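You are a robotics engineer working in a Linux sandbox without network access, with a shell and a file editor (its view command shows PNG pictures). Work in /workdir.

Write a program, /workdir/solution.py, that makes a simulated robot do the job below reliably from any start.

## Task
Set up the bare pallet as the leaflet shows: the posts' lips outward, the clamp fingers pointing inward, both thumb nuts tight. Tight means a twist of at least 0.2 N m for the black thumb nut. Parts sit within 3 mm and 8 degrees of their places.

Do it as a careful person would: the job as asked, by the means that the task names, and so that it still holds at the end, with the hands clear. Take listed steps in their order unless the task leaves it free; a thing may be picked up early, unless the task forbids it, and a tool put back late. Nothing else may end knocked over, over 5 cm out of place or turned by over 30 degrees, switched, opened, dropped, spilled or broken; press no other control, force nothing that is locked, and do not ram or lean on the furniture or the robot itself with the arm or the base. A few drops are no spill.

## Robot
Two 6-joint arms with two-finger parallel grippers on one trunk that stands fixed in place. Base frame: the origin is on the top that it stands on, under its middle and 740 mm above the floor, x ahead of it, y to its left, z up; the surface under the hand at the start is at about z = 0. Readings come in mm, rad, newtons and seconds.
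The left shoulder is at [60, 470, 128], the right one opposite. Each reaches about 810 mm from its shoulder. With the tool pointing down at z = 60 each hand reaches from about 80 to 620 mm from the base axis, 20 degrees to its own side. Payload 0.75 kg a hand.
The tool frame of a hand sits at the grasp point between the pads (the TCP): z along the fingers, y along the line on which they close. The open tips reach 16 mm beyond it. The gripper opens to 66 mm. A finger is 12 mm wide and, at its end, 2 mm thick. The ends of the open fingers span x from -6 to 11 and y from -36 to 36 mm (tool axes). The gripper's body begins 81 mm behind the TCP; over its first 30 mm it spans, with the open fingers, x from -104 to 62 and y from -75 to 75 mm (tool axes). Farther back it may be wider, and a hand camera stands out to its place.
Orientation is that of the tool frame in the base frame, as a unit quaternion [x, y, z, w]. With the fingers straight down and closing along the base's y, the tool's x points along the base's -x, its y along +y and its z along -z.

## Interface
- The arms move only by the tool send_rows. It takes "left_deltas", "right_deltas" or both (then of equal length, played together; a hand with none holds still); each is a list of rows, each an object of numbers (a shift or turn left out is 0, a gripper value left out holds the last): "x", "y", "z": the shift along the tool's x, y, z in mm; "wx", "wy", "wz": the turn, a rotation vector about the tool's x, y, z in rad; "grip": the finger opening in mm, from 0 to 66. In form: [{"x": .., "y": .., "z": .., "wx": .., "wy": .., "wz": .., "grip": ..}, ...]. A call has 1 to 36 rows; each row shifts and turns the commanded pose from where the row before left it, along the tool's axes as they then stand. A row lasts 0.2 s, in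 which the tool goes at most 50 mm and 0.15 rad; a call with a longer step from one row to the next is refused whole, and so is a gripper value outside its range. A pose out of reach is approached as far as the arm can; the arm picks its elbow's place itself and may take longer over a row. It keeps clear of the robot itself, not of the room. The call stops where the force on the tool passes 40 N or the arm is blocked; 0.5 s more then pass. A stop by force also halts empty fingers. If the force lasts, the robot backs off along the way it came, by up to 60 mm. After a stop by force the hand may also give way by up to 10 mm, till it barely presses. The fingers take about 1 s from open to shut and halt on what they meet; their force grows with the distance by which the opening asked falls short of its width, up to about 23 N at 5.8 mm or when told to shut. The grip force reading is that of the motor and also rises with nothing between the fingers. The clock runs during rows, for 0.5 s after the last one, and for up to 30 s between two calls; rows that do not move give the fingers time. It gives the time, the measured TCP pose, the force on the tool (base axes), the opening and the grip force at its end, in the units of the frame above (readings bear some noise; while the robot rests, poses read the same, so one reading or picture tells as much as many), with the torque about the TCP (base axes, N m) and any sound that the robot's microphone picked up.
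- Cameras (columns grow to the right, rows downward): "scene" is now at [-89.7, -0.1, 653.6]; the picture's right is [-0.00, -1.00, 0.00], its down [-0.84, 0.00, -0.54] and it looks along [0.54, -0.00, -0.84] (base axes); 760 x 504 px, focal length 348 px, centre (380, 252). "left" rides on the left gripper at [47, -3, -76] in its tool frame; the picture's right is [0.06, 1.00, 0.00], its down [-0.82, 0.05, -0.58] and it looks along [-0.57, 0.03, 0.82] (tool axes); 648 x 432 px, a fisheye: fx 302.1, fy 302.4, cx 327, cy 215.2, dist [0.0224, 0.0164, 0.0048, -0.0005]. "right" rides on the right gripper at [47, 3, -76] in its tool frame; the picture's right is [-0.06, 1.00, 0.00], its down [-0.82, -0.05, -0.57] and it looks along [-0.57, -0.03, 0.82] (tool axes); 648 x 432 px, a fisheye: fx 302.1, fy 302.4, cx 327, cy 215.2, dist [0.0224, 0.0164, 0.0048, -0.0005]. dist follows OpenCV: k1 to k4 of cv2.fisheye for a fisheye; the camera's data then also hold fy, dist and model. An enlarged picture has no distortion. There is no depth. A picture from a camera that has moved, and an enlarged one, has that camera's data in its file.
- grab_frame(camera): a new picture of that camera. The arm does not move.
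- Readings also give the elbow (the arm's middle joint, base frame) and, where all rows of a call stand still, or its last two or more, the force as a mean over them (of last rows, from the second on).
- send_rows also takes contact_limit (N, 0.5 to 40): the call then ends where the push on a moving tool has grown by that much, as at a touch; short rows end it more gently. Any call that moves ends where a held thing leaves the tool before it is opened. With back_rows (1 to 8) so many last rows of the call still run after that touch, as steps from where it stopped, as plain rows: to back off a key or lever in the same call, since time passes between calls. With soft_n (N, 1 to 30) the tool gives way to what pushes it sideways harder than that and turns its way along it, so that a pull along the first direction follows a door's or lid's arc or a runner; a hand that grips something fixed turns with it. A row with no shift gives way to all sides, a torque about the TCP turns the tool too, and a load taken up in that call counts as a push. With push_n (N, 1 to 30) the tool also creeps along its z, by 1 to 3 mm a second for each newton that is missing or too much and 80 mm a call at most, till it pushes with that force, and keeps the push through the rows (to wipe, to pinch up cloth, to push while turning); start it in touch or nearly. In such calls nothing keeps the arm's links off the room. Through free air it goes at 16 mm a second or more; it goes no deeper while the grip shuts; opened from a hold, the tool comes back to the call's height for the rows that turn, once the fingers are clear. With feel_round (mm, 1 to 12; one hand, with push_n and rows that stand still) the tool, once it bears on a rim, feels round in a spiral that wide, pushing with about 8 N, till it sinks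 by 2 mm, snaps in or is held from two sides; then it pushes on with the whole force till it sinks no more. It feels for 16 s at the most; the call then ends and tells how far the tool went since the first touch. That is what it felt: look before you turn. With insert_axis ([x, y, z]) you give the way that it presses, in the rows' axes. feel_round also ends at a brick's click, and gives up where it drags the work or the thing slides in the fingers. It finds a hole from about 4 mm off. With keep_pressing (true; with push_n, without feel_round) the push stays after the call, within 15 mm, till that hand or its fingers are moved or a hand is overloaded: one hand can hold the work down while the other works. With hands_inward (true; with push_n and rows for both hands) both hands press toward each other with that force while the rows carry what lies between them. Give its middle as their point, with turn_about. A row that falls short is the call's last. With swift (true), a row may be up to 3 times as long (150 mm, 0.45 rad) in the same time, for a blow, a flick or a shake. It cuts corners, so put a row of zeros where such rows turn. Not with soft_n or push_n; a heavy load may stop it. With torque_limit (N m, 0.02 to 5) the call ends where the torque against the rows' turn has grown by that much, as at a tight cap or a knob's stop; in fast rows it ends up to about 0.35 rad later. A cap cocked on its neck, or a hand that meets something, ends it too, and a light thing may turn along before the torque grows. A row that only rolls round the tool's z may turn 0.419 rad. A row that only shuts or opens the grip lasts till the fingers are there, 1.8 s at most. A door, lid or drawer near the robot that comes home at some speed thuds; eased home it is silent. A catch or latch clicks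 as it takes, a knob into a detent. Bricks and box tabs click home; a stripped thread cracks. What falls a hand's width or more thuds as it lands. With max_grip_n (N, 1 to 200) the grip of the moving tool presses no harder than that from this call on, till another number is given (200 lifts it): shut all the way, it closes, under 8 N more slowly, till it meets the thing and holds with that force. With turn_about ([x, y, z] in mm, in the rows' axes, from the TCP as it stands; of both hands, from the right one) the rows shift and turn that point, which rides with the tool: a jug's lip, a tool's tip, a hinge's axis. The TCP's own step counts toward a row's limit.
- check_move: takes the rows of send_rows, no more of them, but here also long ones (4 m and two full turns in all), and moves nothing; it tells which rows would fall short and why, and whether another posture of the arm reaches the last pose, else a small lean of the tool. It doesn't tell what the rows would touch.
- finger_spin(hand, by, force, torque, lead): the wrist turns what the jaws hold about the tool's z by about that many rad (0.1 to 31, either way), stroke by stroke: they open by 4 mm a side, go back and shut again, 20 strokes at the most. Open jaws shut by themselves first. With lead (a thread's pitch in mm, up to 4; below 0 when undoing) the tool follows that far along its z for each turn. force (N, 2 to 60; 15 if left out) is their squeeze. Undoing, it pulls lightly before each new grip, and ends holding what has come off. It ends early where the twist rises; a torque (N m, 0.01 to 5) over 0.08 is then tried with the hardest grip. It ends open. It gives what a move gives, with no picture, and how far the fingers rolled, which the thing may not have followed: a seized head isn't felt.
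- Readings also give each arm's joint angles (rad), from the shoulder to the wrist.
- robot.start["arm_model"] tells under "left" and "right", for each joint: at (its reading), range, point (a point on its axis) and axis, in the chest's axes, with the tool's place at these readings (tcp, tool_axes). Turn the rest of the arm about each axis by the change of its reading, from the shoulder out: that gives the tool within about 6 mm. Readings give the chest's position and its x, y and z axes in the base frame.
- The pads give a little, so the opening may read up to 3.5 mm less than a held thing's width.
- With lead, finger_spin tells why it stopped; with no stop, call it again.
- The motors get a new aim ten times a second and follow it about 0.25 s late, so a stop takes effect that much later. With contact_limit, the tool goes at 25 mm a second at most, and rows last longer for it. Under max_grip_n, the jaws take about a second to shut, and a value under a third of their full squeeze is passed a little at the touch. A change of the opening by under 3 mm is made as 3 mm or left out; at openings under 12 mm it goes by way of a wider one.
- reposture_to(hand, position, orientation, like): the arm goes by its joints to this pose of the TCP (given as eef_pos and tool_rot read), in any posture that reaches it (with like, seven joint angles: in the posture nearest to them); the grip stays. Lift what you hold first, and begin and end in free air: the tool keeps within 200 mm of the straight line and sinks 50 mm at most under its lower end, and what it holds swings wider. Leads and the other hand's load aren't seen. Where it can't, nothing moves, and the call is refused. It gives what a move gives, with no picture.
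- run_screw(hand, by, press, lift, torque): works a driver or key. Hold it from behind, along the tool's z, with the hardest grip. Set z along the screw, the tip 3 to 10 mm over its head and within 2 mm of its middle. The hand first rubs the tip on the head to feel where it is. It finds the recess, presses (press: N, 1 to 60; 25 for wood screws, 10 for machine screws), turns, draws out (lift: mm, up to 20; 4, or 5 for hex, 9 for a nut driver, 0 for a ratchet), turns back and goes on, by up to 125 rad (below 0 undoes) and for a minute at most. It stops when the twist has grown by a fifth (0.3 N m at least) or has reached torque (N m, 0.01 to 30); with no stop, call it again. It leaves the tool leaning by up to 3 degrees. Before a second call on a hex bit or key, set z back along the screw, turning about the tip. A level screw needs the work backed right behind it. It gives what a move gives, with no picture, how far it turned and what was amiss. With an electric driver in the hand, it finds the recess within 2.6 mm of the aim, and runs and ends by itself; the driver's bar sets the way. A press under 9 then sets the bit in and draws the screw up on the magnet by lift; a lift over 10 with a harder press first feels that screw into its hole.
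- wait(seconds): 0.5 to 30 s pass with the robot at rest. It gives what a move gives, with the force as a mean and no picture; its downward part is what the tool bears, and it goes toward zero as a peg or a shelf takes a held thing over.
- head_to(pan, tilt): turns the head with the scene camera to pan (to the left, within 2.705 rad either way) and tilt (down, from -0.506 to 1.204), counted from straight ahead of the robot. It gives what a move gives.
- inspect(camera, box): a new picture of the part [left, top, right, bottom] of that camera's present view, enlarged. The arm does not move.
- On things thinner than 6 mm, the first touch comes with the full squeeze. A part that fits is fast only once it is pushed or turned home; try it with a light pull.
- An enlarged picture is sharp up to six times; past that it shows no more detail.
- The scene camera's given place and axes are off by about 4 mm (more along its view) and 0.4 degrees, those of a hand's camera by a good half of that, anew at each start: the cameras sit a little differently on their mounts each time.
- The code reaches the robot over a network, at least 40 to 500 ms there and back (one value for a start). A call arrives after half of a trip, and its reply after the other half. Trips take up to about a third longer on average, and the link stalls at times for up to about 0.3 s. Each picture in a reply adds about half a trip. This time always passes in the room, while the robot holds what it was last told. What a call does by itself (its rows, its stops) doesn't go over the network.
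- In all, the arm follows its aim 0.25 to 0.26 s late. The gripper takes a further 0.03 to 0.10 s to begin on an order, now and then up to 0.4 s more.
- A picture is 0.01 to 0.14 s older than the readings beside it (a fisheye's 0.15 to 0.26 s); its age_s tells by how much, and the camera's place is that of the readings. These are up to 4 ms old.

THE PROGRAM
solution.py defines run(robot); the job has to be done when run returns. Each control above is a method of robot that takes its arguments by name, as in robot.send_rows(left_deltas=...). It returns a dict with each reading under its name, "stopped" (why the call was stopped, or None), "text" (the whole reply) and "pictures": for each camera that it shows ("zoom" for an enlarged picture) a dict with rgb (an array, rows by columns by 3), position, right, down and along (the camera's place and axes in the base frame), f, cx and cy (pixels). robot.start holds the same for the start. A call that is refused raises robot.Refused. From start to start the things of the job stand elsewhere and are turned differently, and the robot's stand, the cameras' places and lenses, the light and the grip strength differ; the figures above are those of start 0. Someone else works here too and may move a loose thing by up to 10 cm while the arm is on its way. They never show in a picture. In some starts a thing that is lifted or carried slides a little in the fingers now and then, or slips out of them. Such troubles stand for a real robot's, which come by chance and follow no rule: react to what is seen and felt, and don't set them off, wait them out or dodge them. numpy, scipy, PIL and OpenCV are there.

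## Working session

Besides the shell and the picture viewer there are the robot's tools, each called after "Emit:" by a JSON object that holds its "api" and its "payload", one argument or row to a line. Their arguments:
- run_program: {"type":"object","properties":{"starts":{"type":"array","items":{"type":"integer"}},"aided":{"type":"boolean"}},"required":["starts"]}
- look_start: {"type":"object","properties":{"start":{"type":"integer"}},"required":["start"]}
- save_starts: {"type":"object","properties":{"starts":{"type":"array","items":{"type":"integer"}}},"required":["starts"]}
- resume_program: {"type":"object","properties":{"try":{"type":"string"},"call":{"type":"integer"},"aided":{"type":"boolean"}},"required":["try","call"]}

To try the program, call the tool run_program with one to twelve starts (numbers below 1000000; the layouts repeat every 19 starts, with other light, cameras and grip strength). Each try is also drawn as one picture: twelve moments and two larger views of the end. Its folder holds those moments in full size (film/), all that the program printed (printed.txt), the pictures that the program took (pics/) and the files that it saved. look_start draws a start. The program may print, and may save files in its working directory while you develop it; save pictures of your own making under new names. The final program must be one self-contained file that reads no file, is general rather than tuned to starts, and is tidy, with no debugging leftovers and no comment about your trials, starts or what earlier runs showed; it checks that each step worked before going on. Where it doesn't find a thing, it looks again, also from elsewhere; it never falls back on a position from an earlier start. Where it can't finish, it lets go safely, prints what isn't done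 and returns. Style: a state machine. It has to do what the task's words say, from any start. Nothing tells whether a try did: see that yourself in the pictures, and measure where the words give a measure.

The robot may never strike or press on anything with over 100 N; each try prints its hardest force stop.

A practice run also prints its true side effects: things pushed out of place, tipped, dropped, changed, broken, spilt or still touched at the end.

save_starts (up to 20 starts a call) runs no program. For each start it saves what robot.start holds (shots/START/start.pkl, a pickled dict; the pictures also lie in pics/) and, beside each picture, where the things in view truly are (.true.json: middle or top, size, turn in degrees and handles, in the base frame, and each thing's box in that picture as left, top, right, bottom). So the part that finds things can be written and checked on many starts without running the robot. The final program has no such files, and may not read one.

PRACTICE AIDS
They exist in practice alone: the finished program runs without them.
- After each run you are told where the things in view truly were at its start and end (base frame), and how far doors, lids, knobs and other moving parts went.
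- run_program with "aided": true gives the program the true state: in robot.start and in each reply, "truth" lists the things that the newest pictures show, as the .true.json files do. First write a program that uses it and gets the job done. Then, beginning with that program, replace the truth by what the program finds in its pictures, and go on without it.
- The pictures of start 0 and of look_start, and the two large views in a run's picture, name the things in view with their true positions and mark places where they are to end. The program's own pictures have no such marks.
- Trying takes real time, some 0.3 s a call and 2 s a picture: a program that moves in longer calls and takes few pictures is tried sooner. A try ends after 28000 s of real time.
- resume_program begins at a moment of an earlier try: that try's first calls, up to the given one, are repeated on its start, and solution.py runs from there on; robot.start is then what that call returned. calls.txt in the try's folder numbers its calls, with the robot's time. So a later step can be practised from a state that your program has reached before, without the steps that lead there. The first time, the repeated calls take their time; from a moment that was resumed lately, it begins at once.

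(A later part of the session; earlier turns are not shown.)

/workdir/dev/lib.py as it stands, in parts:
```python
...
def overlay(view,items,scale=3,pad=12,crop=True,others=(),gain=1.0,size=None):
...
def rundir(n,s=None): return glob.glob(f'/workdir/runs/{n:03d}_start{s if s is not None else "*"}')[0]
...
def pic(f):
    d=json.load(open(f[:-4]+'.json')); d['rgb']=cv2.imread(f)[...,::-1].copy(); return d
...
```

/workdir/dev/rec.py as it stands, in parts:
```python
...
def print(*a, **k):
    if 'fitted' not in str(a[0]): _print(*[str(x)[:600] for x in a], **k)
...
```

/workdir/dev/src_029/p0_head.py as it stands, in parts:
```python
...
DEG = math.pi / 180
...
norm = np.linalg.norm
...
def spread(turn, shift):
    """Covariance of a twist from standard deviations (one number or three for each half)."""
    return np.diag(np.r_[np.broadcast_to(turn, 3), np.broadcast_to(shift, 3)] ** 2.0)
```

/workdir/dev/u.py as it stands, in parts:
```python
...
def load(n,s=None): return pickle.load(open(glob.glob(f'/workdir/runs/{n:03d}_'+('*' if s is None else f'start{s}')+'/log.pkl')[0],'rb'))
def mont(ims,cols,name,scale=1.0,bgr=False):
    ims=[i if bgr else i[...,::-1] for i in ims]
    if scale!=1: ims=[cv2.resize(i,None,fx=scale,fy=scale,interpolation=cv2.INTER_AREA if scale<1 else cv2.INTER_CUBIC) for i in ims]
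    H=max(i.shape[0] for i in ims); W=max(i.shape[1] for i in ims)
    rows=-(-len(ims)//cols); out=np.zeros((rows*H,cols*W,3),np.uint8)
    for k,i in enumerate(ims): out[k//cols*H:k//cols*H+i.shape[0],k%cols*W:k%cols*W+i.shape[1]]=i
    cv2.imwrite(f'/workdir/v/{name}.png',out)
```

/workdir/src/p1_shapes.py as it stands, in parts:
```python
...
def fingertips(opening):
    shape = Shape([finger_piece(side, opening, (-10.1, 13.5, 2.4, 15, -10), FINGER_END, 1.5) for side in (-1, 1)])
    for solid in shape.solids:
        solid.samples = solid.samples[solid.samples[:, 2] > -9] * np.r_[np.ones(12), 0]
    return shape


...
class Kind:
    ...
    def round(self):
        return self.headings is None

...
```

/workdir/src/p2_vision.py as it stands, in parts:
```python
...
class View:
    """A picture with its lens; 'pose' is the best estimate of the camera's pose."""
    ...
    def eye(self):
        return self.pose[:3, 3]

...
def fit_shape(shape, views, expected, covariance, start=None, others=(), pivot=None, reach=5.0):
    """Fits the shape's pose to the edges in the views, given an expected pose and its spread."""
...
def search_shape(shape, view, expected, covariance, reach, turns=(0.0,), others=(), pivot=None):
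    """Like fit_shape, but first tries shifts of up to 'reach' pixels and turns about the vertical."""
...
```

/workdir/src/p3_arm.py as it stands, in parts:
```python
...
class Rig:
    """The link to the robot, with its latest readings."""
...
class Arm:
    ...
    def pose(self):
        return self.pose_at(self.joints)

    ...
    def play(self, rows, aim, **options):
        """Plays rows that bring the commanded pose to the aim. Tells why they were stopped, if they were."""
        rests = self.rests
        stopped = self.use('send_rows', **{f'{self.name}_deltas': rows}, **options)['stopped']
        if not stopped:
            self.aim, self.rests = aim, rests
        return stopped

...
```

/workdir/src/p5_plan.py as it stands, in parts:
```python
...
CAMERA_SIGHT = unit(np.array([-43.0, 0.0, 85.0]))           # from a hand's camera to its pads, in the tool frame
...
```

```bash
cd /workdir/dev; ls ../runs/030_start101/pics | head -60 | tr '\n' ' '; cat u.py | head -40; cat off.py
```

```text
000_left.json 000_left.png 000_right.json 000_right.png 000_scene.json 000_scene.png 006_zoom.json 006_zoom.png 007_zoom.json 007_zoom.png 008_zoom.json 008_zoom.png 009_zoom.json 009_zoom.png 010_zoom.json 010_zoom.png 011_zoom.json 011_zoom.png 012_zoom.json 012_zoom.png 016_left.json 016_left.png 019_left.json 019_left.png 022_left.json 022_left.png 024_left.json 024_left.png 027_zoom.json 027_zoom.png 029_zoom.json 029_zoom.png 030_right.json 030_right.png 033_zoom.json 033_zoom.png 034_right.json 034_right.png 038_zoom.json 038_zoom.png 039_right.json 039_right.png 042_zoom.json 042_zoom.png 043_right.json 043_right.png 047_zoom.json 047_zoom.png 048_zoom.json 048_zoom.png 049_zoom.json 049_zoom.png 050_zoom.json 050_zoom.png 051_zoom.json 051_zoom.png 052_zoom.json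 052_zoom.png 053_zoom.json 053_zoom.png import pickle,glob,cv2,numpy as np
def load(n,s=None): return pickle.load(open(glob.glob(f'/workdir/runs/{n:03d}_'+('*' if s is None else f'start{s}')+'/log.pkl')[0],'rb'))
def mont(ims,cols,name,scale=1.0,bgr=False):
    ims=[i if bgr else i[...,::-1] for i in ims]
    if scale!=1: ims=[cv2.resize(i,None,fx=scale,fy=scale,interpolation=cv2.INTER_AREA if scale<1 else cv2.INTER_CUBIC) for i in ims]
    H=max(i.shape[0] for i in ims); W=max(i.shape[1] for i in ims)
    rows=-(-len(ims)//cols); out=np.zeros((rows*H,cols*W,3),np.uint8)
    for k,i in enumerate(ims): out[k//cols*H:k//cols*H+i.shape[0],k%cols*W:k%cols*W+i.shape[1]]=i
    cv2.imwrite(f'/workdir/v/{name}.png',out)
exec(open('/workdir/dev/lib.py').read())
_r=open('/workdir/dev/rec.py').read(); exec(_r[_r.index('ALL_KINDS ='):_r.index('def trace')])
class Fake:
    Refused=Exception
def offline(n,s,call):
    d=rundir(n,s); snaps=pickle.load(open(d+'/snaps.pkl','rb')); k=max(k for k in snaps if k<=call); blob=snaps[k]
    r=Fake(); r.start={**pickle.loads(blob)['readings'],'pictures':{c:pic(f'{d}/pics/000_{c}.png') for c in('left','right')}}
    job=Job(r); st=restore(job,blob); return job,st
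def topview(bench,name='a',extra=()):
    R=Relief(bench); h=R.heights[100:560,80:680]; im=cv2.applyColorMap(np.clip(h*2.5,0,255).astype('u1'),cv2.COLORMAP_TURBO)
    im=cv2.resize(im[::-1,::-1],None,fx=1.6,fy=1.6); cv2.imwrite(f'/workdir/v/{name}.png',im)
def all_panos(n,s):
    """(call number of last tile, files) of each coarse panorama"""
    fs=sorted(glob.glob(rundir(n,s)+'/pics/*zoom.json'),key=lambda f:int(os.path.basename(f).split('_')[0]))
    J=[(f[:-5]+'.png',json.load(open(f))) for f in fs]
    J=[(f,j) for f,j in J if abs(j['position'][2]-650)<60 and abs(j['position'][1])<60 and j['position'][0]<0 and j['f']<1100]
    return [[f for f,_ in J[i:i+6]] for i in range(0,len(J)-5,6)]
def pano_at(n,s,call):
    """the panorama that ends at about that call"""
    st,R=pickle.load(open(rundir(n,s)+'/replies.pkl','rb'))
    calls=[i+1 for i,(name,k,r) in enumerate(R) if name=='inspect' and k['camera']=='scene' and k['box'][2]-k['box'][0]==285]
    P=all_panos(n,s); ends=calls[5::6]; i=max(i for i,e in enumerate(ends) if e<=call)
    return stitched([pic(f) for f in P[i]])
```

```bash
cd /workdir/dev; cat > m1.py <<'E'
from lib import *
class Fake:
    Refused=Exception
def tips_pics(d,side):
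    st=pic(f'{d}/pics/000_{side}.png'); 
    fs=sorted(glob.glob(d+'/pics/*zoom.json'),key=lambda f:int(os.path.basename(f).split('_')[0]))
    return fs
d=rundir(30,101)
ims=[]
mount={}
for name,side in (('012','left'),('027','right'),('029','right'),('033','right'),('038','right'),('042','right')):
    p=pic(f'{d}/pics/{name}_zoom.png'); v=View(p)
    st=View(pic(f'{d}/pics/000_{side}.png'))
    # nominal mount
    sgn=1 if side=='left' else -1
    print(name,v.size,v.focal,v.centre)
    ims.append(cv2.resize(p['rgb'],(420,420)))
mont(ims,3,'a')
E
python3 m1.py; cat ../runs/030_start101/pics/027_zoom.json; cat ../runs/030_start101/pics/000_right.json
```

```text
012 [648 648] [639.5 639.5] [321.9 390.6]
027 [648 648] [617.4 617.4] [320.7 390.5]
029 [648 648] [617.4 617.4] [320.7 390.5]
033 [648 648] [617.4 617.4] [320.7 390.5]
038 [648 648] [617.4 617.4] [320.7 390.5]
042 [648 648] [617.4 617.4] [320.7 390.5]
{"position": [278.9, -468.8, 292.7], "right": [0.0617, 0.998, 0.0128], "down": [0.8182, -0.0579, 0.5719], "along": [0.5715, -0.0248, -0.8203], "f": 617.4, "cx": 321.2, "cy": 391.0, "age_s": 0.243}{"position": [296.0, -85.8, 294.5], "right": [0.0575, 0.9982, -0.0145], "down": [0.8228, -0.0392, 0.567], "along": [0.5654, -0.0445, -0.8237], "f": 302.1, "cx": 327.0, "cy": 215.2, "fy": 302.4, "dist": [0.0224, 0.0164, 0.0048, -0.0005], "model": "fisheye", "age_s": 0.25}
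```

View /workdir/v/a.png

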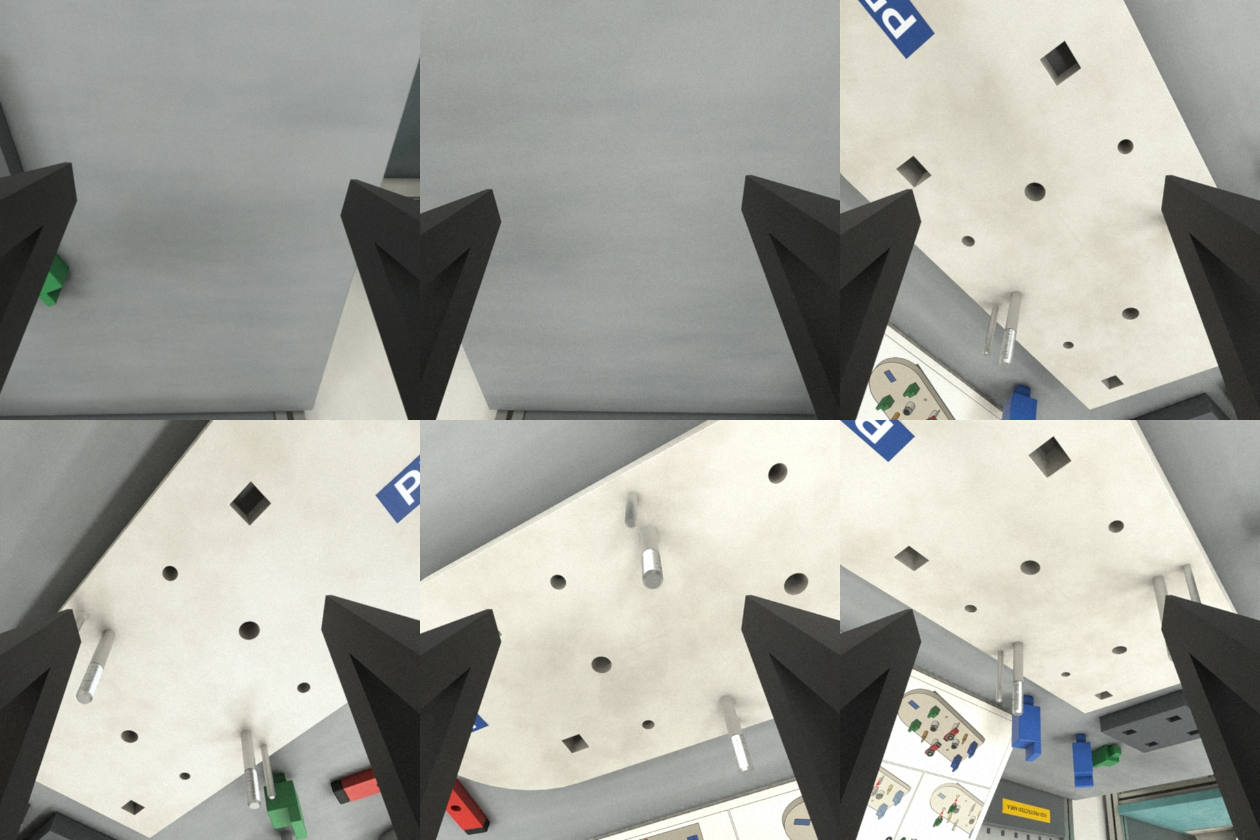

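Emit:
{"api": "save_starts", "payload": {
  "starts": [101,106]
}}

```text
shots/101: start.pkl, pics/000_scene.true.json, pics/000_right.true.json, pics/000_left.true.json
shots/106: start.pkl, pics/000_scene.true.json, pics/000_right.true.json, pics/000_left.true.json
```

```bash
cd /workdir/dev; cat > m2.py <<'E'
from lib import *
class Fake:
    Refused=Exception
r=Fake(); r.start=pickle.load(open('/workdir/shots/101/start.pkl','rb'))
rig=Rig(r); d=rundir(30,101); ims=[]
for name,k in (('012',0),('027',1),('029',1),('033',1),('038',1),('042',1)):
    arm=rig.arms[k]; view=View(pic(f'{d}/pics/{name}_zoom.png'))
    view.pose=arm.read_mount
    shape, loose = fingertips(66), spread(0.01 * DEG, 3.0)
    fit0 = search_shape(shape, view, np.eye(4), loose, 50)
    fit = fit_shape(shape, [view], np.eye(4), loose, fit0.pose, reach=12)
    print(name,arm.opening,fit0.pose[:3,3],'%.2f'%fit0.share,fit.pose[:3,3],'%.2f'%fit.share,fit.count,fit.total)
    ims.append(overlay(view,[(shape,fit.pose)],crop=False,size=600))
mont(ims[:3],3,'a')
E
python3 m2.py; grep -n 'inspect\|grab_frame' ../runs/030_start101/calls.txt | sed -n 50,80p | tr '\n' ' '
```

```text
012 66.0 [-1.71  0.15 -0.94] 0.96 [-1.71  0.15 -0.94] 0.96 69.0 72.0
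027 66.0 [-3.69 -0.53 -2.67] 0.55 [-3.69 -0.53 -2.67] 0.55 40.0 73.0
029 66.0 [-3.68 -0.53 -2.67] 0.58 [-3.68 -0.53 -2.67] 0.58 42.0 73.0
033 66.0 [-2.83 -5.46 -4.7 ] 0.64 [-2.83 -5.46 -4.7 ] 0.64 46.0 72.0
038 66.0 [-3.69 -0.54 -2.74] 0.48 [-3.69 -0.54 -2.74] 0.48 35.0 73.0
042 66.0 [-3.68 -0.53 -2.69] 0.58 [-3.68 -0.54 -2.69] 0.58 42.0 73.0
75:75 137.9 s grab_frame 78:78 143.2 s inspect 79:79 143.4 s inspect 80:80 143.5 s inspect 81:81 143.7 s inspect 82:82 143.9 s inspect 83:83 144.1 s inspect 84:84 145.4 s inspect 86:86 150.2 s inspect 87:87 150.5 s grab_frame 89:89 155.1 s inspect 90:90 155.3 s grab_frame 92:92 162.4 s inspect 93:93 162.6 s grab_frame 95:95 167.4 s inspect 96:96 167.7 s grab_frame 99:99 172.9 s inspect 100:100 173.1 s inspect 101:101 173.3 s inspect 102:102 173.5 s inspect 103:103 173.7 s inspect 104:104 173.8 s inspect 105:105 175.3 s inspect 107:107 180.2 s inspect 108:108 180.4 s grab_frame 110:110 185.1 s inspect 111:111 185.3 s grab_frame 113:113 192.3 s inspect 114:114 192.6 s grab_frame 116:116 197.4 s grab_frame 118:118 201.0 s grab_frame 
```

View /workdir/v/a.png

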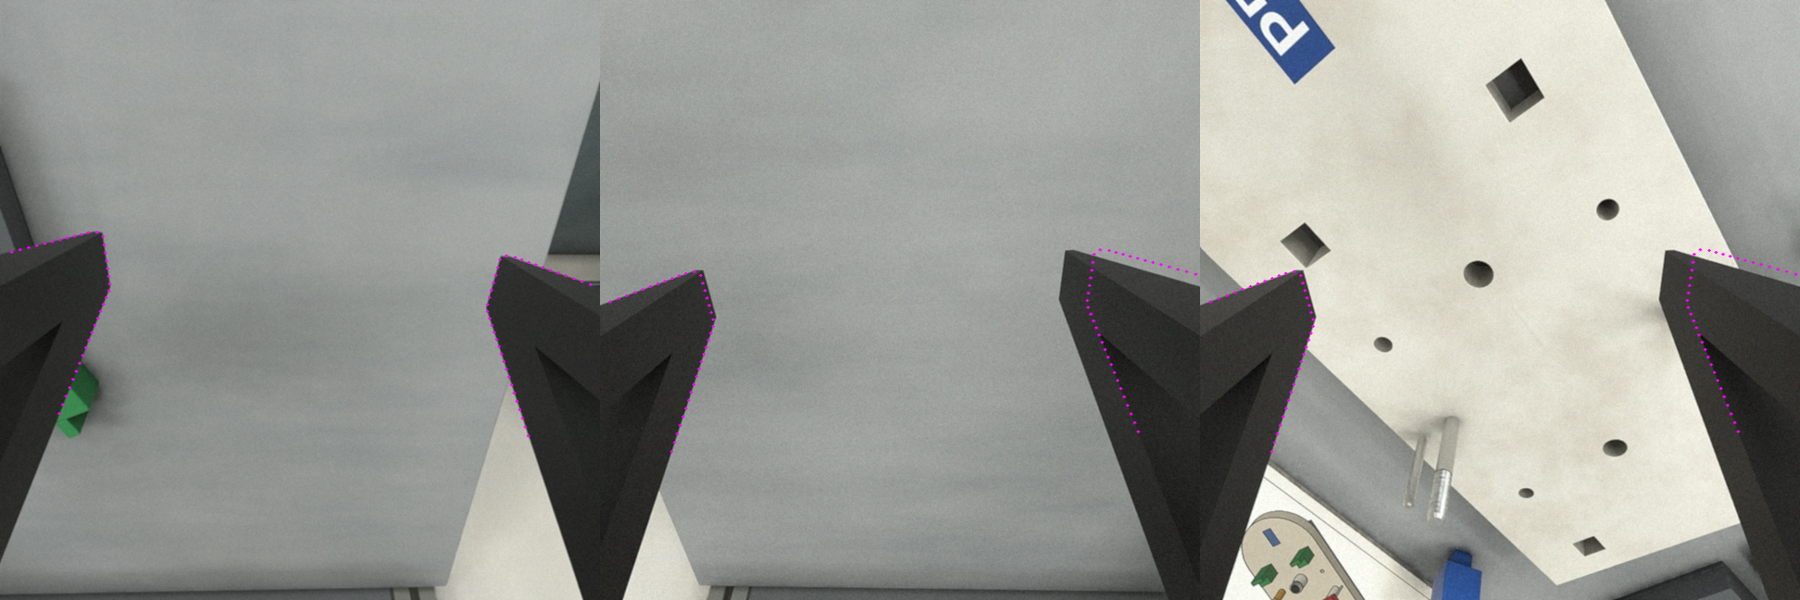

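```bash
cd /workdir/dev; cat > m3.py <<'E'
from lib import *
import re
def first_tips(d):
    """first square zoom picture for each hand"""
    out={}
    fs=sorted(glob.glob(d+'/pics/*zoom.json'),key=lambda f:int(os.path.basename(f).split('_')[0]))[:30]
    for f in fs:
        j=json.load(open(f))
        if j['position'][2]<500 and abs(j['position'][1])>400: out.setdefault('left' if j['position'][1]>0 else 'right',f[:-5]+'.png')
    return out
class Fake:
    Refused=Exception
r=Fake(); r.start=pickle.load(open('/workdir/shots/101/start.pkl','rb')); rig=Rig(r)
M={a.name:a.read_mount for a in rig.arms}
def find(view,mount):
    view.pose=mount
    shape, loose = fingertips(66), spread(0.01 * DEG, 3.0)
    fits=[]
    for depth in (0,-3,3,-6,6,-9,9,-12,12):
        T=pose(None,depth*CAMERA_SIGHT)
        fit = search_shape(shape, view, T, loose, 60)
        fits.append(fit_shape(shape, [view], T, loose, fit.pose, reach=12))
    return fits
seen=set(); P=[]
for d in sorted(glob.glob('/workdir/runs/0[123]*_start*'),reverse=True):
    s=d.split('start')[1]
    if s in seen or not os.path.exists(d+'/pics'): continue
    T=first_tips(d)
    if len(T)<2: continue
    seen.add(s)
    row=[]
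    for side,f in T.items():
        p=pic(f)
        if p['rgb'].shape[0]!=p['rgb'].shape[1]: continue
        fits=find(View(p),M[side]); b=max(fits,key=lambda f:f.share); P.append(b.pose[:3,3])
        wrong=[f.share for f in fits if norm(f.pose[:3,3]-b.pose[:3,3])>1.5]
        row.append('%s %.2f %s n=%d wrong %.2f'%(side[0],b.share,b.pose[:3,3].round(1),len(fits)-len(wrong),max(wrong+[0])))
    print(s,' | '.join(row),flush=True)
print(np.mean(P,0),np.std(P,0))
E
time python3 m3.py
```

```text
106 l 0.94 [ 1.3 -2.4 -2.9] n=8 wrong 0.52 | r 1.00 [-1.2 -0.6  1.6] n=8 wrong 0.51
105 l 0.92 [-0.1 -0.5  1.4] n=8 wrong 0.54 | r 0.99 [ 0.2 -3.5 -0.4] n=6 wrong 0.53
104 l 0.81 [-2.7 -0.5  3.1] n=7 wrong 0.54 | r 0.95 [-2.2 -0.5  0.9] n=7 wrong 0.52
103 l 0.85 [-0.7 -0.8 -1.2] n=4 wrong 0.59 | r 0.93 [-1.2  0.4  0.1] n=7 wrong 0.56
102 l 1.00 [ 0.1 -0.2 -2.7] n=6 wrong 0.59 | r 0.80 [-2.1 -0.5  2.2] n=1 wrong 0.75
101 l 0.96 [-1.7  0.1 -0.9] n=6 wrong 0.52 | r 1.00 [-7.2 -3.2  5.3] n=7 wrong 0.56
89 l 0.86 [-2.   2.   0.3] n=6 wrong 0.52 | r 0.99 [ 0.8 -0.1 -1. ] n=6 wrong 0.58
68 l 0.72 [-2.2 -0.4 -0.1] n=5 wrong 0.59 | r 0.92 [-2.6 -3.1  2.6] n=5 wrong 0.60
67 l 0.97 [ 1.9 -2.8 -2.7] n=7 wrong 0.51 | r 0.74 [-2.9 -0.9 -1. ] n=7 wrong 0.61
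66 l 0.91 [-0.3 -3.4 -4.3] n=3 wrong 0.53 | r 0.97 [-5.   0.8  2.6] n=7 wrong 0.51
64 l 1.00 [-1.8  1.4  3.2] n=6 wrong 0.54 | r 0.97 [-4.9 -1.8  6.2] n=6 wrong 0.58
62 l 0.86 [ 1.5 -3.5  1.7] n=6 wrong 0.57 | r 0.95 [-1.2  1.8  1.6] n=6 wrong 0.66
74 l 1.00 [ 3.5 -0.3 -4.7] n=6 wrong 0.56 | r 0.86 [-1.5  0.7  1.7] n=6 wrong 0.60
73 l 0.84 [-0.3 -0.   2.8] n=7 wrong 0.46 | r 0.75 [ 1.6 -0.7 -0.8] n=5 wrong 0.64
71 l 0.75 [ 4.1 -1.6 -6.7] n=2 wrong 0.64 | r 1.00 [-2.5 -2.1  3.5] n=6 wrong 0.63
70 l 0.87 [-2.9  1.   1. ] n=5 wrong 0.53 | r 0.96 [ 0.9 -1.7 -0.7] n=4 wrong 0.56
61 l 0.96 [ 3.8  0.3 -0.9] n=7 wrong 0.52 | r 0.99 [-3.5  0.1  0. ] n=5 wrong 0.51
60 l 0.96 [-0.5 -1.  -2.8] n=5 wrong 0.54 | r 0.96 [-1.6 -2.1 -0.8] n=6 wrong 0.56
55 l 0.94 [ 1.8  2.3 -0.5] n=5 wrong 0.53 | r 0.86 [-0.4  0.3  2. ] n=5 wrong 0.62
54 l 0.86 [ 2.7 -0.9 -5.2] n=4 wrong 0.52 | r 0.94 [-3.  -0.7  5.3] n=6 wrong 0.58
52 l 0.77 [-2.  -1.3 -0.7] n=4 wrong 0.60 | r 0.85 [ 0.6 -0.7 -0.5] n=7 wrong 0.55
51 l 0.92 [-1.3 -1.1  6.3] n=7 wrong 0.58 | r 0.95 [ 0.5 -1.2  1.5] n=6 wrong 0.60
41 l 0.92 [-1.2  0.3  0.3] n=5 wrong 0.55 | r 0.99 [-2.8  1.1  0.5] n=6 wrong 0.56
39 l 0.92 [ 1.9 -0.5  0.4] n=7 wrong 0.49 | r 1.00 [ 0.9  1.7 -0.6] n=7 wrong 0.52
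50 l 0.79 [-0.4 -1.7 -1.9] n=5 wrong 0.53 | r 1.00 [-1.2 -2.   3.5] n=7 wrong 0.60
49 l 0.96 [ 1.4  0.  -0.3] n=6 wrong 0.53 | r 1.00 [ 0.4 -0.4  1. ] n=6 wrong 0.55
48 l 0.86 [-0.9  1.4  2. ] n=7 wrong 0.65 | r 0.99 [-5.8 -0.3  4.3] n=5 wrong 0.60
46 l 0.69 [-0.2 -0.1  2.6] n=7 wrong 0.49 | r 0.92 [-1.7 -1.7  3. ] n=7 wrong 0.55
45 l 1.00 [ 1.7 -2.4 -1.5] n=6 wrong 0.55 | r 0.93 [-1.8 -1.7  3.4] n=7 wrong 0.71
43 l 0.86 [ 0.4 -1.5  0.5] n=5 wrong 0.50 | r 0.86 [-3.3 -1.7  3.6] n=5 wrong 0.58
44 l 0.77 [ 0.1 -1.1  1.7] n=7 wrong 0.52 | r 0.78 [-1.8  1.3  0.3] n=6 wrong 0.55
42 l 0.94 [ 2.3 -1.5 -4.4] n=7 wrong 0.40 | r 0.99 [-2.7 -2.4  3.9] n=6 wrong 0.59
40 l 0.76 [ 2.2 -1.7 -5.9] n=4 wrong 0.48 | r 1.00 [-1.6 -1.3 -1.3] n=6 wrong 0.52
38 l 0.81 [ 2.6 -2.4  0.5] n=5 wrong 0.60 | r 0.77 [-2.1 -1.3  2. ] n=7 wrong 0.58
37 l 0.83 [-2.   1.1  3.4] n=6 wrong 0.53 | r 0.85 [-4.2 -1.8  6.9] n=6 wrong 0.62
34 l 0.74 [ 1.3 -0.3  2.6] n=5 wrong 0.56 | r 0.97 [-3.8  0.3  2.3] n=5 wrong 0.63
28 l 0.84 [-2.1  0.8 -1.2] n=5 wrong 0.46 | r 0.99 [-2.2 -2.4  2.1] n=6 wrong 0.51
25 l 0.97 [ 0.2  0.  -2.7] n=6 wrong 0.51 | r 1.00 [-0.4  1.1  4.2] n=6 wrong 0.55
23 l 0.95 [-0.1 -0.6  0.6] n=7 wrong 0.49 | r 0.84 [-3.9 -0.   3.1] n=5 wrong 0.51
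21 l 0.84 [ 2.1 -2.5 -0. ] n=4 wrong 0.52 | r 0.93 [-2.2 -2.6  0.5] n=5 wrong 0.54
20 l 0.89 [ 1.1 -1.4  0.2] n=6 wrong 0.57 | r 0.97 [ 0.5  0.4 -2.9] n=7 wrong 0.56
19 l 0.85 [-1.1 -0.7  0.5] n=4 wrong 0.52 | r 0.97 [-0.3 -0.8 -1.8] n=6 wrong 0.54
22 l 1.00 [-0.3  0.5 -3.6] n=6 wrong 0.54 | r 0.81 [-0.6 -1.  -0. ] n=7 wrong 0.54
[-0.78 -0.73  0.55] [2.13 1.33 2.72]
real	0m23.209s
user	0m22.612s
sys	0m0.640s
```

```bash
cd /workdir/dev; sed -e 's/spread(0.01 \* DEG, 3.0)/spread(0.3 * DEG, 3.0)/' -e "s/b.pose\[:3,3\].round(1),len/np.r_[apply(b.pose,[4,0,10])-[4,0,10],rotvec(b.pose[:3,:3])\/DEG].round(1),len/" -e 's/(0,-3,3,-6,6,-9,9,-12,12)/range(-15,16,3)/' m3.py > m4.py; python3 m4.py | sed 's/  */ /g' | cut -c1-150; grep -n 'reposture' ../runs/030_start106/calls.txt | awk -F: '{print $2}' | tr '\n' ';' | cut -c1-1200
```

```text
106 l 0.94 [ 1.3 -2.4 -2.9 0.2 -0. -0. ] n=6 wrong 0.61 | r 1.00 [-1.3 -0.7 1.6 -0.1 -0. -0.2] n=7 wrong 0.67
105 l 0.92 [-0.1 -0.4 1.3 0.2 -0.2 0.1] n=6 wrong 0.66 | r 1.00 [ 0.2 -3.5 -0.4 0.1 -0.1 -0.1] n=5 wrong 0.65
104 l 0.81 [-2.7 -0.4 3.1 0.1 -0.2 0.1] n=6 wrong 0.63 | r 1.00 [-2.2 -0.6 0.9 -0. -0.1 -0.2] n=8 wrong 0.67
103 l 0.86 [-0.7 -0.8 -1.2 0.1 -0.2 0.1] n=4 wrong 0.67 | r 0.99 [-1.2 0.3 0.1 -0. -0.1 -0.2] n=7 wrong 0.56
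102 l 1.00 [ 0.1 -0.2 -2.7 0.2 -0.2 0. ] n=4 wrong 0.65 | r 0.97 [-1.2 -1.2 -0.5 0. -0.1 -0.2] n=4 wrong 0.76
101 l 0.96 [-1.7 0.2 -0.9 0.2 -0.1 0.1] n=4 wrong 0.61 | r 1.00 [-7.2 -3.2 5.3 -0. -0.1 0. ] n=7 wrong 0.68
89 l 0.92 [-2. 2. 0.3 -0. -0.2 0.1] n=5 wrong 0.63 | r 0.99 [ 0.8 -0.1 -1. -0.1 -0. -0.1] n=6 wrong 0.60
68 l 0.96 [-2.2 -0.5 0.3 0.4 -0. -0.1] n=5 wrong 0.67 | r 1.00 [-2.7 -3.2 2.6 -0. -0.2 -0.2] n=7 wrong 0.66
67 l 0.97 [ 1.9 -2.7 -2.8 0.2 -0.1 0.1] n=4 wrong 0.66 | r 1.00 [-2.8 -1. -0.6 0.1 -0. -0.3] n=7 wrong 0.64
66 l 0.93 [-0.3 -3.4 -4.3 0.3 -0.2 -0. ] n=3 wrong 0.53 | r 1.00 [-5. 0.7 2.6 -0.1 -0.1 -0.2] n=8 wrong 0.67
64 l 1.00 [-1.9 1.4 3.2 0. -0.1 -0. ] n=6 wrong 0.67 | r 0.97 [-4.9 -1.8 6.2 -0.1 -0.1 -0. ] n=6 wrong 0.57
62 l 0.86 [ 1.5 -3.5 1.8 0.2 -0.1 0. ] n=6 wrong 0.61 | r 1.00 [-1.2 1.7 1.6 0. -0.1 -0.2] n=6 wrong 0.66
74 l 1.00 [ 3.5 -0.3 -4.7 0.1 -0.2 0. ] n=5 wrong 0.63 | r 0.86 [-1.5 0.7 1.7 -0. -0.1 -0.1] n=6 wrong 0.62
73 l 0.89 [-0.3 -0.1 2.9 0.2 -0.1 -0.1] n=4 wrong 0.66 | r 0.99 [ 1.7 -0.9 -0.4 0.1 -0. -0.3] n=6 wrong 0.64
71 l 0.78 [ 4.1 -1.5 -6.8 0.2 -0.2 0.1] n=3 wrong 0.68 | r 1.00 [-2.5 -2. 3.5 -0. -0.1 0. ] n=7 wrong 0.63
70 l 0.89 [-2.9 1.1 1.1 0. -0.2 0.2] n=6 wrong 0.61 | r 0.94 [ 0.9 -1.7 -0.8 0.1 -0. -0.1] n=4 wrong 0.66
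61 l 0.96 [ 3.8 0.3 -0.9 0.1 -0.1 -0. ] n=5 wrong 0.64 | r 0.99 [-3.5 0.1 0.1 -0.1 -0.1 0.1] n=6 wrong 0.67
60 l 1.00 [-0.5 -1. -2.8 0.1 -0.1 0.2] n=5 wrong 0.54 | r 0.99 [-1.6 -2.1 -0.8 -0.2 -0.1 -0.2] n=4 wrong 0.64
55 l 1.00 [ 1.7 2.4 -0.5 0.1 -0.2 0.2] n=5 wrong 0.59 | r 0.86 [-0.4 0.3 2. -0. -0.1 -0. ] n=8 wrong 0.53
54 l 0.86 [ 2.6 -0.9 -5.2 -0.1 -0.1 0. ] n=4 wrong 0.53 | r 0.92 [-3. -0.8 5.3 -0. -0. -0.1] n=6 wrong 0.66
52 l 0.82 [-2. -1.3 -0.5 -0. -0.2 0.2] n=4 wrong 0.75 | r 1.00 [ 0.7 -0.8 -0.2 0.2 -0. -0.2] n=6 wrong 0.64
51 l 0.92 [-1.3 -1.1 6.3 0.1 -0.2 0. ] n=6 wrong 0.66 | r 0.97 [ 0.5 -1.2 1.5 -0. -0.2 -0.1] n=5 wrong 0.68
41 l 1.00 [-1.2 0.4 0.3 -0.1 -0.2 0.2] n=5 wrong 0.61 | r 0.99 [-2.8 1.1 0.5 -0. -0.1 -0.1] n=7 wrong 0.59
39 l 0.92 [ 1.8 -0.5 0.4 0.1 -0.1 0.1] n=4 wrong 0.62 | r 1.00 [ 0.9 1.6 -0.6 -0.1 -0. -0.2] n=7 wrong 0.65
50 l 0.81 [-0.4 -1.6 -1.8 0. -0.1 0.1] n=5 wrong 0.55 | r 1.00 [-1.2 -2.1 3.5 -0.1 -0.2 -0.1] n=6 wrong 0.70
49 l 0.94 [ 1.4 0. -0.3 0. -0.1 -0.1] n=5 wrong 0.62 | r 1.00 [ 0.4 -0.5 0.9 0.1 -0. -0.1] n=6 wrong 0.64
48 l 0.88 [-0.9 1.3 2.2 0.1 -0.1 -0.1] n=9 wrong 0.63 | r 0.99 [-5.8 -0.4 4.3 -0. -0.1 -0.1] n=6 wrong 0.68
46 l 0.92 [-0.2 -0.2 2. 0.3 -0.1 -0.2] n=8 wrong 0.65 | r 1.00 [-1.7 -1.8 3.1 0.2 -0.2 -0.2] n=6 wrong 0.67
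45 l 1.00 [ 1.7 -2.4 -1.5 0.1 -0. 0.1] n=5 wrong 0.64 | r 0.95 [-1.9 -1.7 3.2 0.1 -0.1 -0.1] n=8 wrong 0.71
43 l 0.90 [ 0.4 -1.5 0.5 0.3 -0.1 -0. ] n=5 wrong 0.63 | r 0.99 [-3.3 -1.8 3.4 -0.1 -0.2 -0.3] n=5 wrong 0.70
44 l 0.89 [ 0.1 -1. 1.5 0. -0.1 0.3] n=5 wrong 0.58 | r 1.00 [-1.9 1.2 -0. 0. -0.1 -0.3] n=7 wrong 0.52
42 l 0.94 [ 2.3 -1.4 -4.4 0.1 -0.1 0.1] n=4 wrong 0.65 | r 0.99 [-2.7 -2.5 3.8 0. -0.1 -0.1] n=6 wrong 0.69
40 l 0.90 [ 2.3 -1.7 -5.6 0.3 -0. -0.1] n=4 wrong 0.57 | r 1.00 [-1.7 -1.3 -1.3 0.1 -0.2 -0.1] n=5 wrong 0.66
38 l 0.81 [ 2.5 -2.3 0.5 0.1 -0.1 0.1] n=6 wrong 0.59 | r 1.00 [-2.1 -1.4 1.6 0. -0.1 -0.4] n=7 wrong 0.66
37 l 0.93 [-2.1 1.1 3.4 0. -0.1 0.2] n=6 wrong 0.66 | r 1.00 [-4.1 -1.9 7.2 0. -0.2 -0.3] n=5 wrong 0.76
34 l 0.73 [ 1.3 -0.2 2.5 0.1 0. 0.1] n=4 wrong 0.55 | r 1.00 [-3.8 0.2 2.4 0.1 -0.2 -0.2] n=5 wrong 0.63
28 l 0.84 [-2.1 0.8 -1.2 0.1 -0.1 -0.1] n=5 wrong 0.71 | r 1.00 [-2.2 -2.4 2.1 -0. -0.1 -0.2] n=5 wrong 0.67
25 l 0.97 [ 0.2 0. -2.8 0.1 -0. 0. ] n=4 wrong 0.63 | r 1.00 [-0.4 1.1 4.2 0. -0.1 -0.1] n=7 wrong 0.60
23 l 0.95 [-0.1 -0.6 0.6 0.1 -0.1 0. ] n=7 wrong 0.66 | r 0.95 [-3.9 0.1 3.3 -0.2 -0.2 0.1] n=5 wrong 0.67
21 l 0.95 [ 2.1 -2.6 0.3 0.2 -0.1 -0.2] n=4 wrong 0.72 | r 1.00 [-2.2 -2.7 0.4 0. -0.2 -0.2] n=3 wrong 0.66
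20 l 0.90 [ 1.1 -1.4 0.2 0.1 -0.1 0.1] n=5 wrong 0.61 | r 1.00 [ 0.5 0.3 -2.9 -0. -0. -0.2] n=5 wrong 0.67
19 l 0.85 [-1.1 -0.7 0.5 0.2 -0.1 -0.1] n=3 wrong 0.65 | r 0.99 [-0.3 -0.9 -1.9 0.1 -0.1 -0.2] n=5 wrong 0.66
22 l 1.00 [-0.3 0.5 -3.6 0.1 -0.2 0. ] n=4 wrong 0.64 | r 0.99 [-0.6 -1.1 -0.3 0. -0. -0.3] n=6 wrong 0.63
[-0.76 -0.74 0.52] [2.13 1.33 2.7 ]
57 132.2 s reposture_to;90 194.8 s reposture_to;131 281.4 s reposture_to;161 346.2 s reposture_to;193 411.7 s reposture_to;226 471.3 s reposture_to;260 546.6 s reposture_to;286 601.9 s reposture_to;314 659.2 s reposture_to;328 682.9 s reposture_to;357 747.5 s reposture_to;381 783.9 s reposture_to;413 852.7 s reposture_to;434 894.3 s reposture_to;462 951.8 s reposture_to;491 1008.4 s reposture_to;523 1069.1 s reposture_to;582 1201.2 s reposture_to;613 1261.4 s reposture_to;618 1269.0 s reposture_to;649 1327.7 s reposture_to;713 1476.6 s reposture_to;
```

```bash
cd /workdir/dev; sed -n '360,440p' ../runs/030_start106/calls.txt | awk '{printf "%s:%s:%s ", $1,$2,$4}' | sed 's/send_rows/S/g; s/inspect/i/g; s/grab_frame/g/g'; echo; python3 - <<'E'
from lib import *
d=rundir(30,106)
fs=sorted(glob.glob(d+'/pics/*.json'),key=lambda f:int(os.path.basename(f).split('_')[0]))
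for f in fs:
    j=json.load(open(f))
    if j['position'][2]<500 and j['position'][1]<-330 and j['position'][0]<330 and 'zoom' in f: print(os.path.basename(f),j['position'],j['along'])
E
```

```text
360:753.3:g 361:753.7:i 362:759.5:S 363:759.8:i 364:760.2:i 365:760.5:i 366:760.9:i 367:761.3:i 368:761.7:i 369:771.2:S 370:772.4:S 371:772.6:i 372:774.6:S 373:774.9:i 374:776.0:S 375:776.4:i 376:777.6:S 377:777.9:i 378:779.1:S 379:779.3:i 380:780.5:S 381:783.9:reposture_to 382:786.9:S 383:792.5:S 384:792.8:i 385:793.2:i 386:793.6:i 387:794.0:i 388:794.4:i 389:794.8:i 390:802.4:S 391:802.6:i 392:808.5:S 393:808.8:i 394:810.3:S 395:813.1:S 396:813.4:i 397:818.7:S 398:819.0:i 399:819.9:g 400:824.4:S 401:824.7:g 402:827.8:S 403:828.1:i 404:829.0:g 405:832.1:S 406:832.4:i 407:833.4:g 408:840.1:S 409:840.4:i 410:841.3:g 411:851.3:S 412:851.6:i 413:852.7:reposture_to 414:854.2:S 415:858.6:S 416:858.9:g 417:859.3:i 418:865.1:S 419:865.4:i 420:865.7:i 421:866.1:i 422:866.5:i 423:866.9:i 424:867.3:i 425:876.8:S 426:879.8:S 427:880.1:i 428:886.0:S 429:886.2:i 430:887.8:S 431:890.6:S 432:890.9:i 433:893.2:S 434:894.3:reposture_to 435:901.4:S 436:901.7:i 437:902.1:i 438:902.5:i 439:902.9:i 440:903.2:i 
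028_zoom.json [278.4, -468.2, 292.9] [0.5798, -0.029, -0.8142]
370_zoom.json [192.4, -467.2, 176.8] [0.5226, -0.0336, -0.8519]
382_zoom.json [265.0, -457.7, 175.8] [0.2361, -0.4807, -0.8445]
384_zoom.json [265.4, -454.7, 107.6] [0.2447, -0.4755, -0.845]
387_zoom.json [266.4, -454.2, 157.0] [0.2375, -0.486, -0.8411]
416_zoom.json [210.4, -332.9, 156.2] [-0.1869, -0.7895, -0.5845]
418_zoom.json [212.4, -331.4, 102.3] [-0.2075, -0.7963, -0.5682]
420_zoom.json [212.3, -331.5, 102.1] [-0.2074, -0.7966, -0.5677]
422_zoom.json [212.2, -331.6, 101.9] [-0.2075, -0.7969, -0.5674]
424_zoom.json [212.1, -331.7, 101.8] [-0.2075, -0.7971, -0.5671]
446_zoom.json [164.9, -412.6, 181.2] [0.4055, 0.1538, -0.901]
448_zoom.json [165.7, -410.2, 111.0] [0.4109, 0.16, -0.8975]
451_zoom.json [165.4, -411.5, 159.9] [0.4191, 0.1548, -0.8946]
```

```bash
cd /workdir/dev; python3 - <<'E'
from lib import *
d=rundir(30,106)
ims=[cv2.resize(pic(f'{d}/pics/{n}_zoom.png')['rgb'],(350,350)) for n in (370,416,418,424)]
mont(ims,4,'a')
E
ls ../runs/030_start106/film
```

```text
00_0s.png
01_52s.png
02_98s.png
03_165s.png
04_239s.png
05_346s.png
06_501s.png
07_700s.png
08_925s.png
09_1144s.png
10_1341s.png
11_1493s.png
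```

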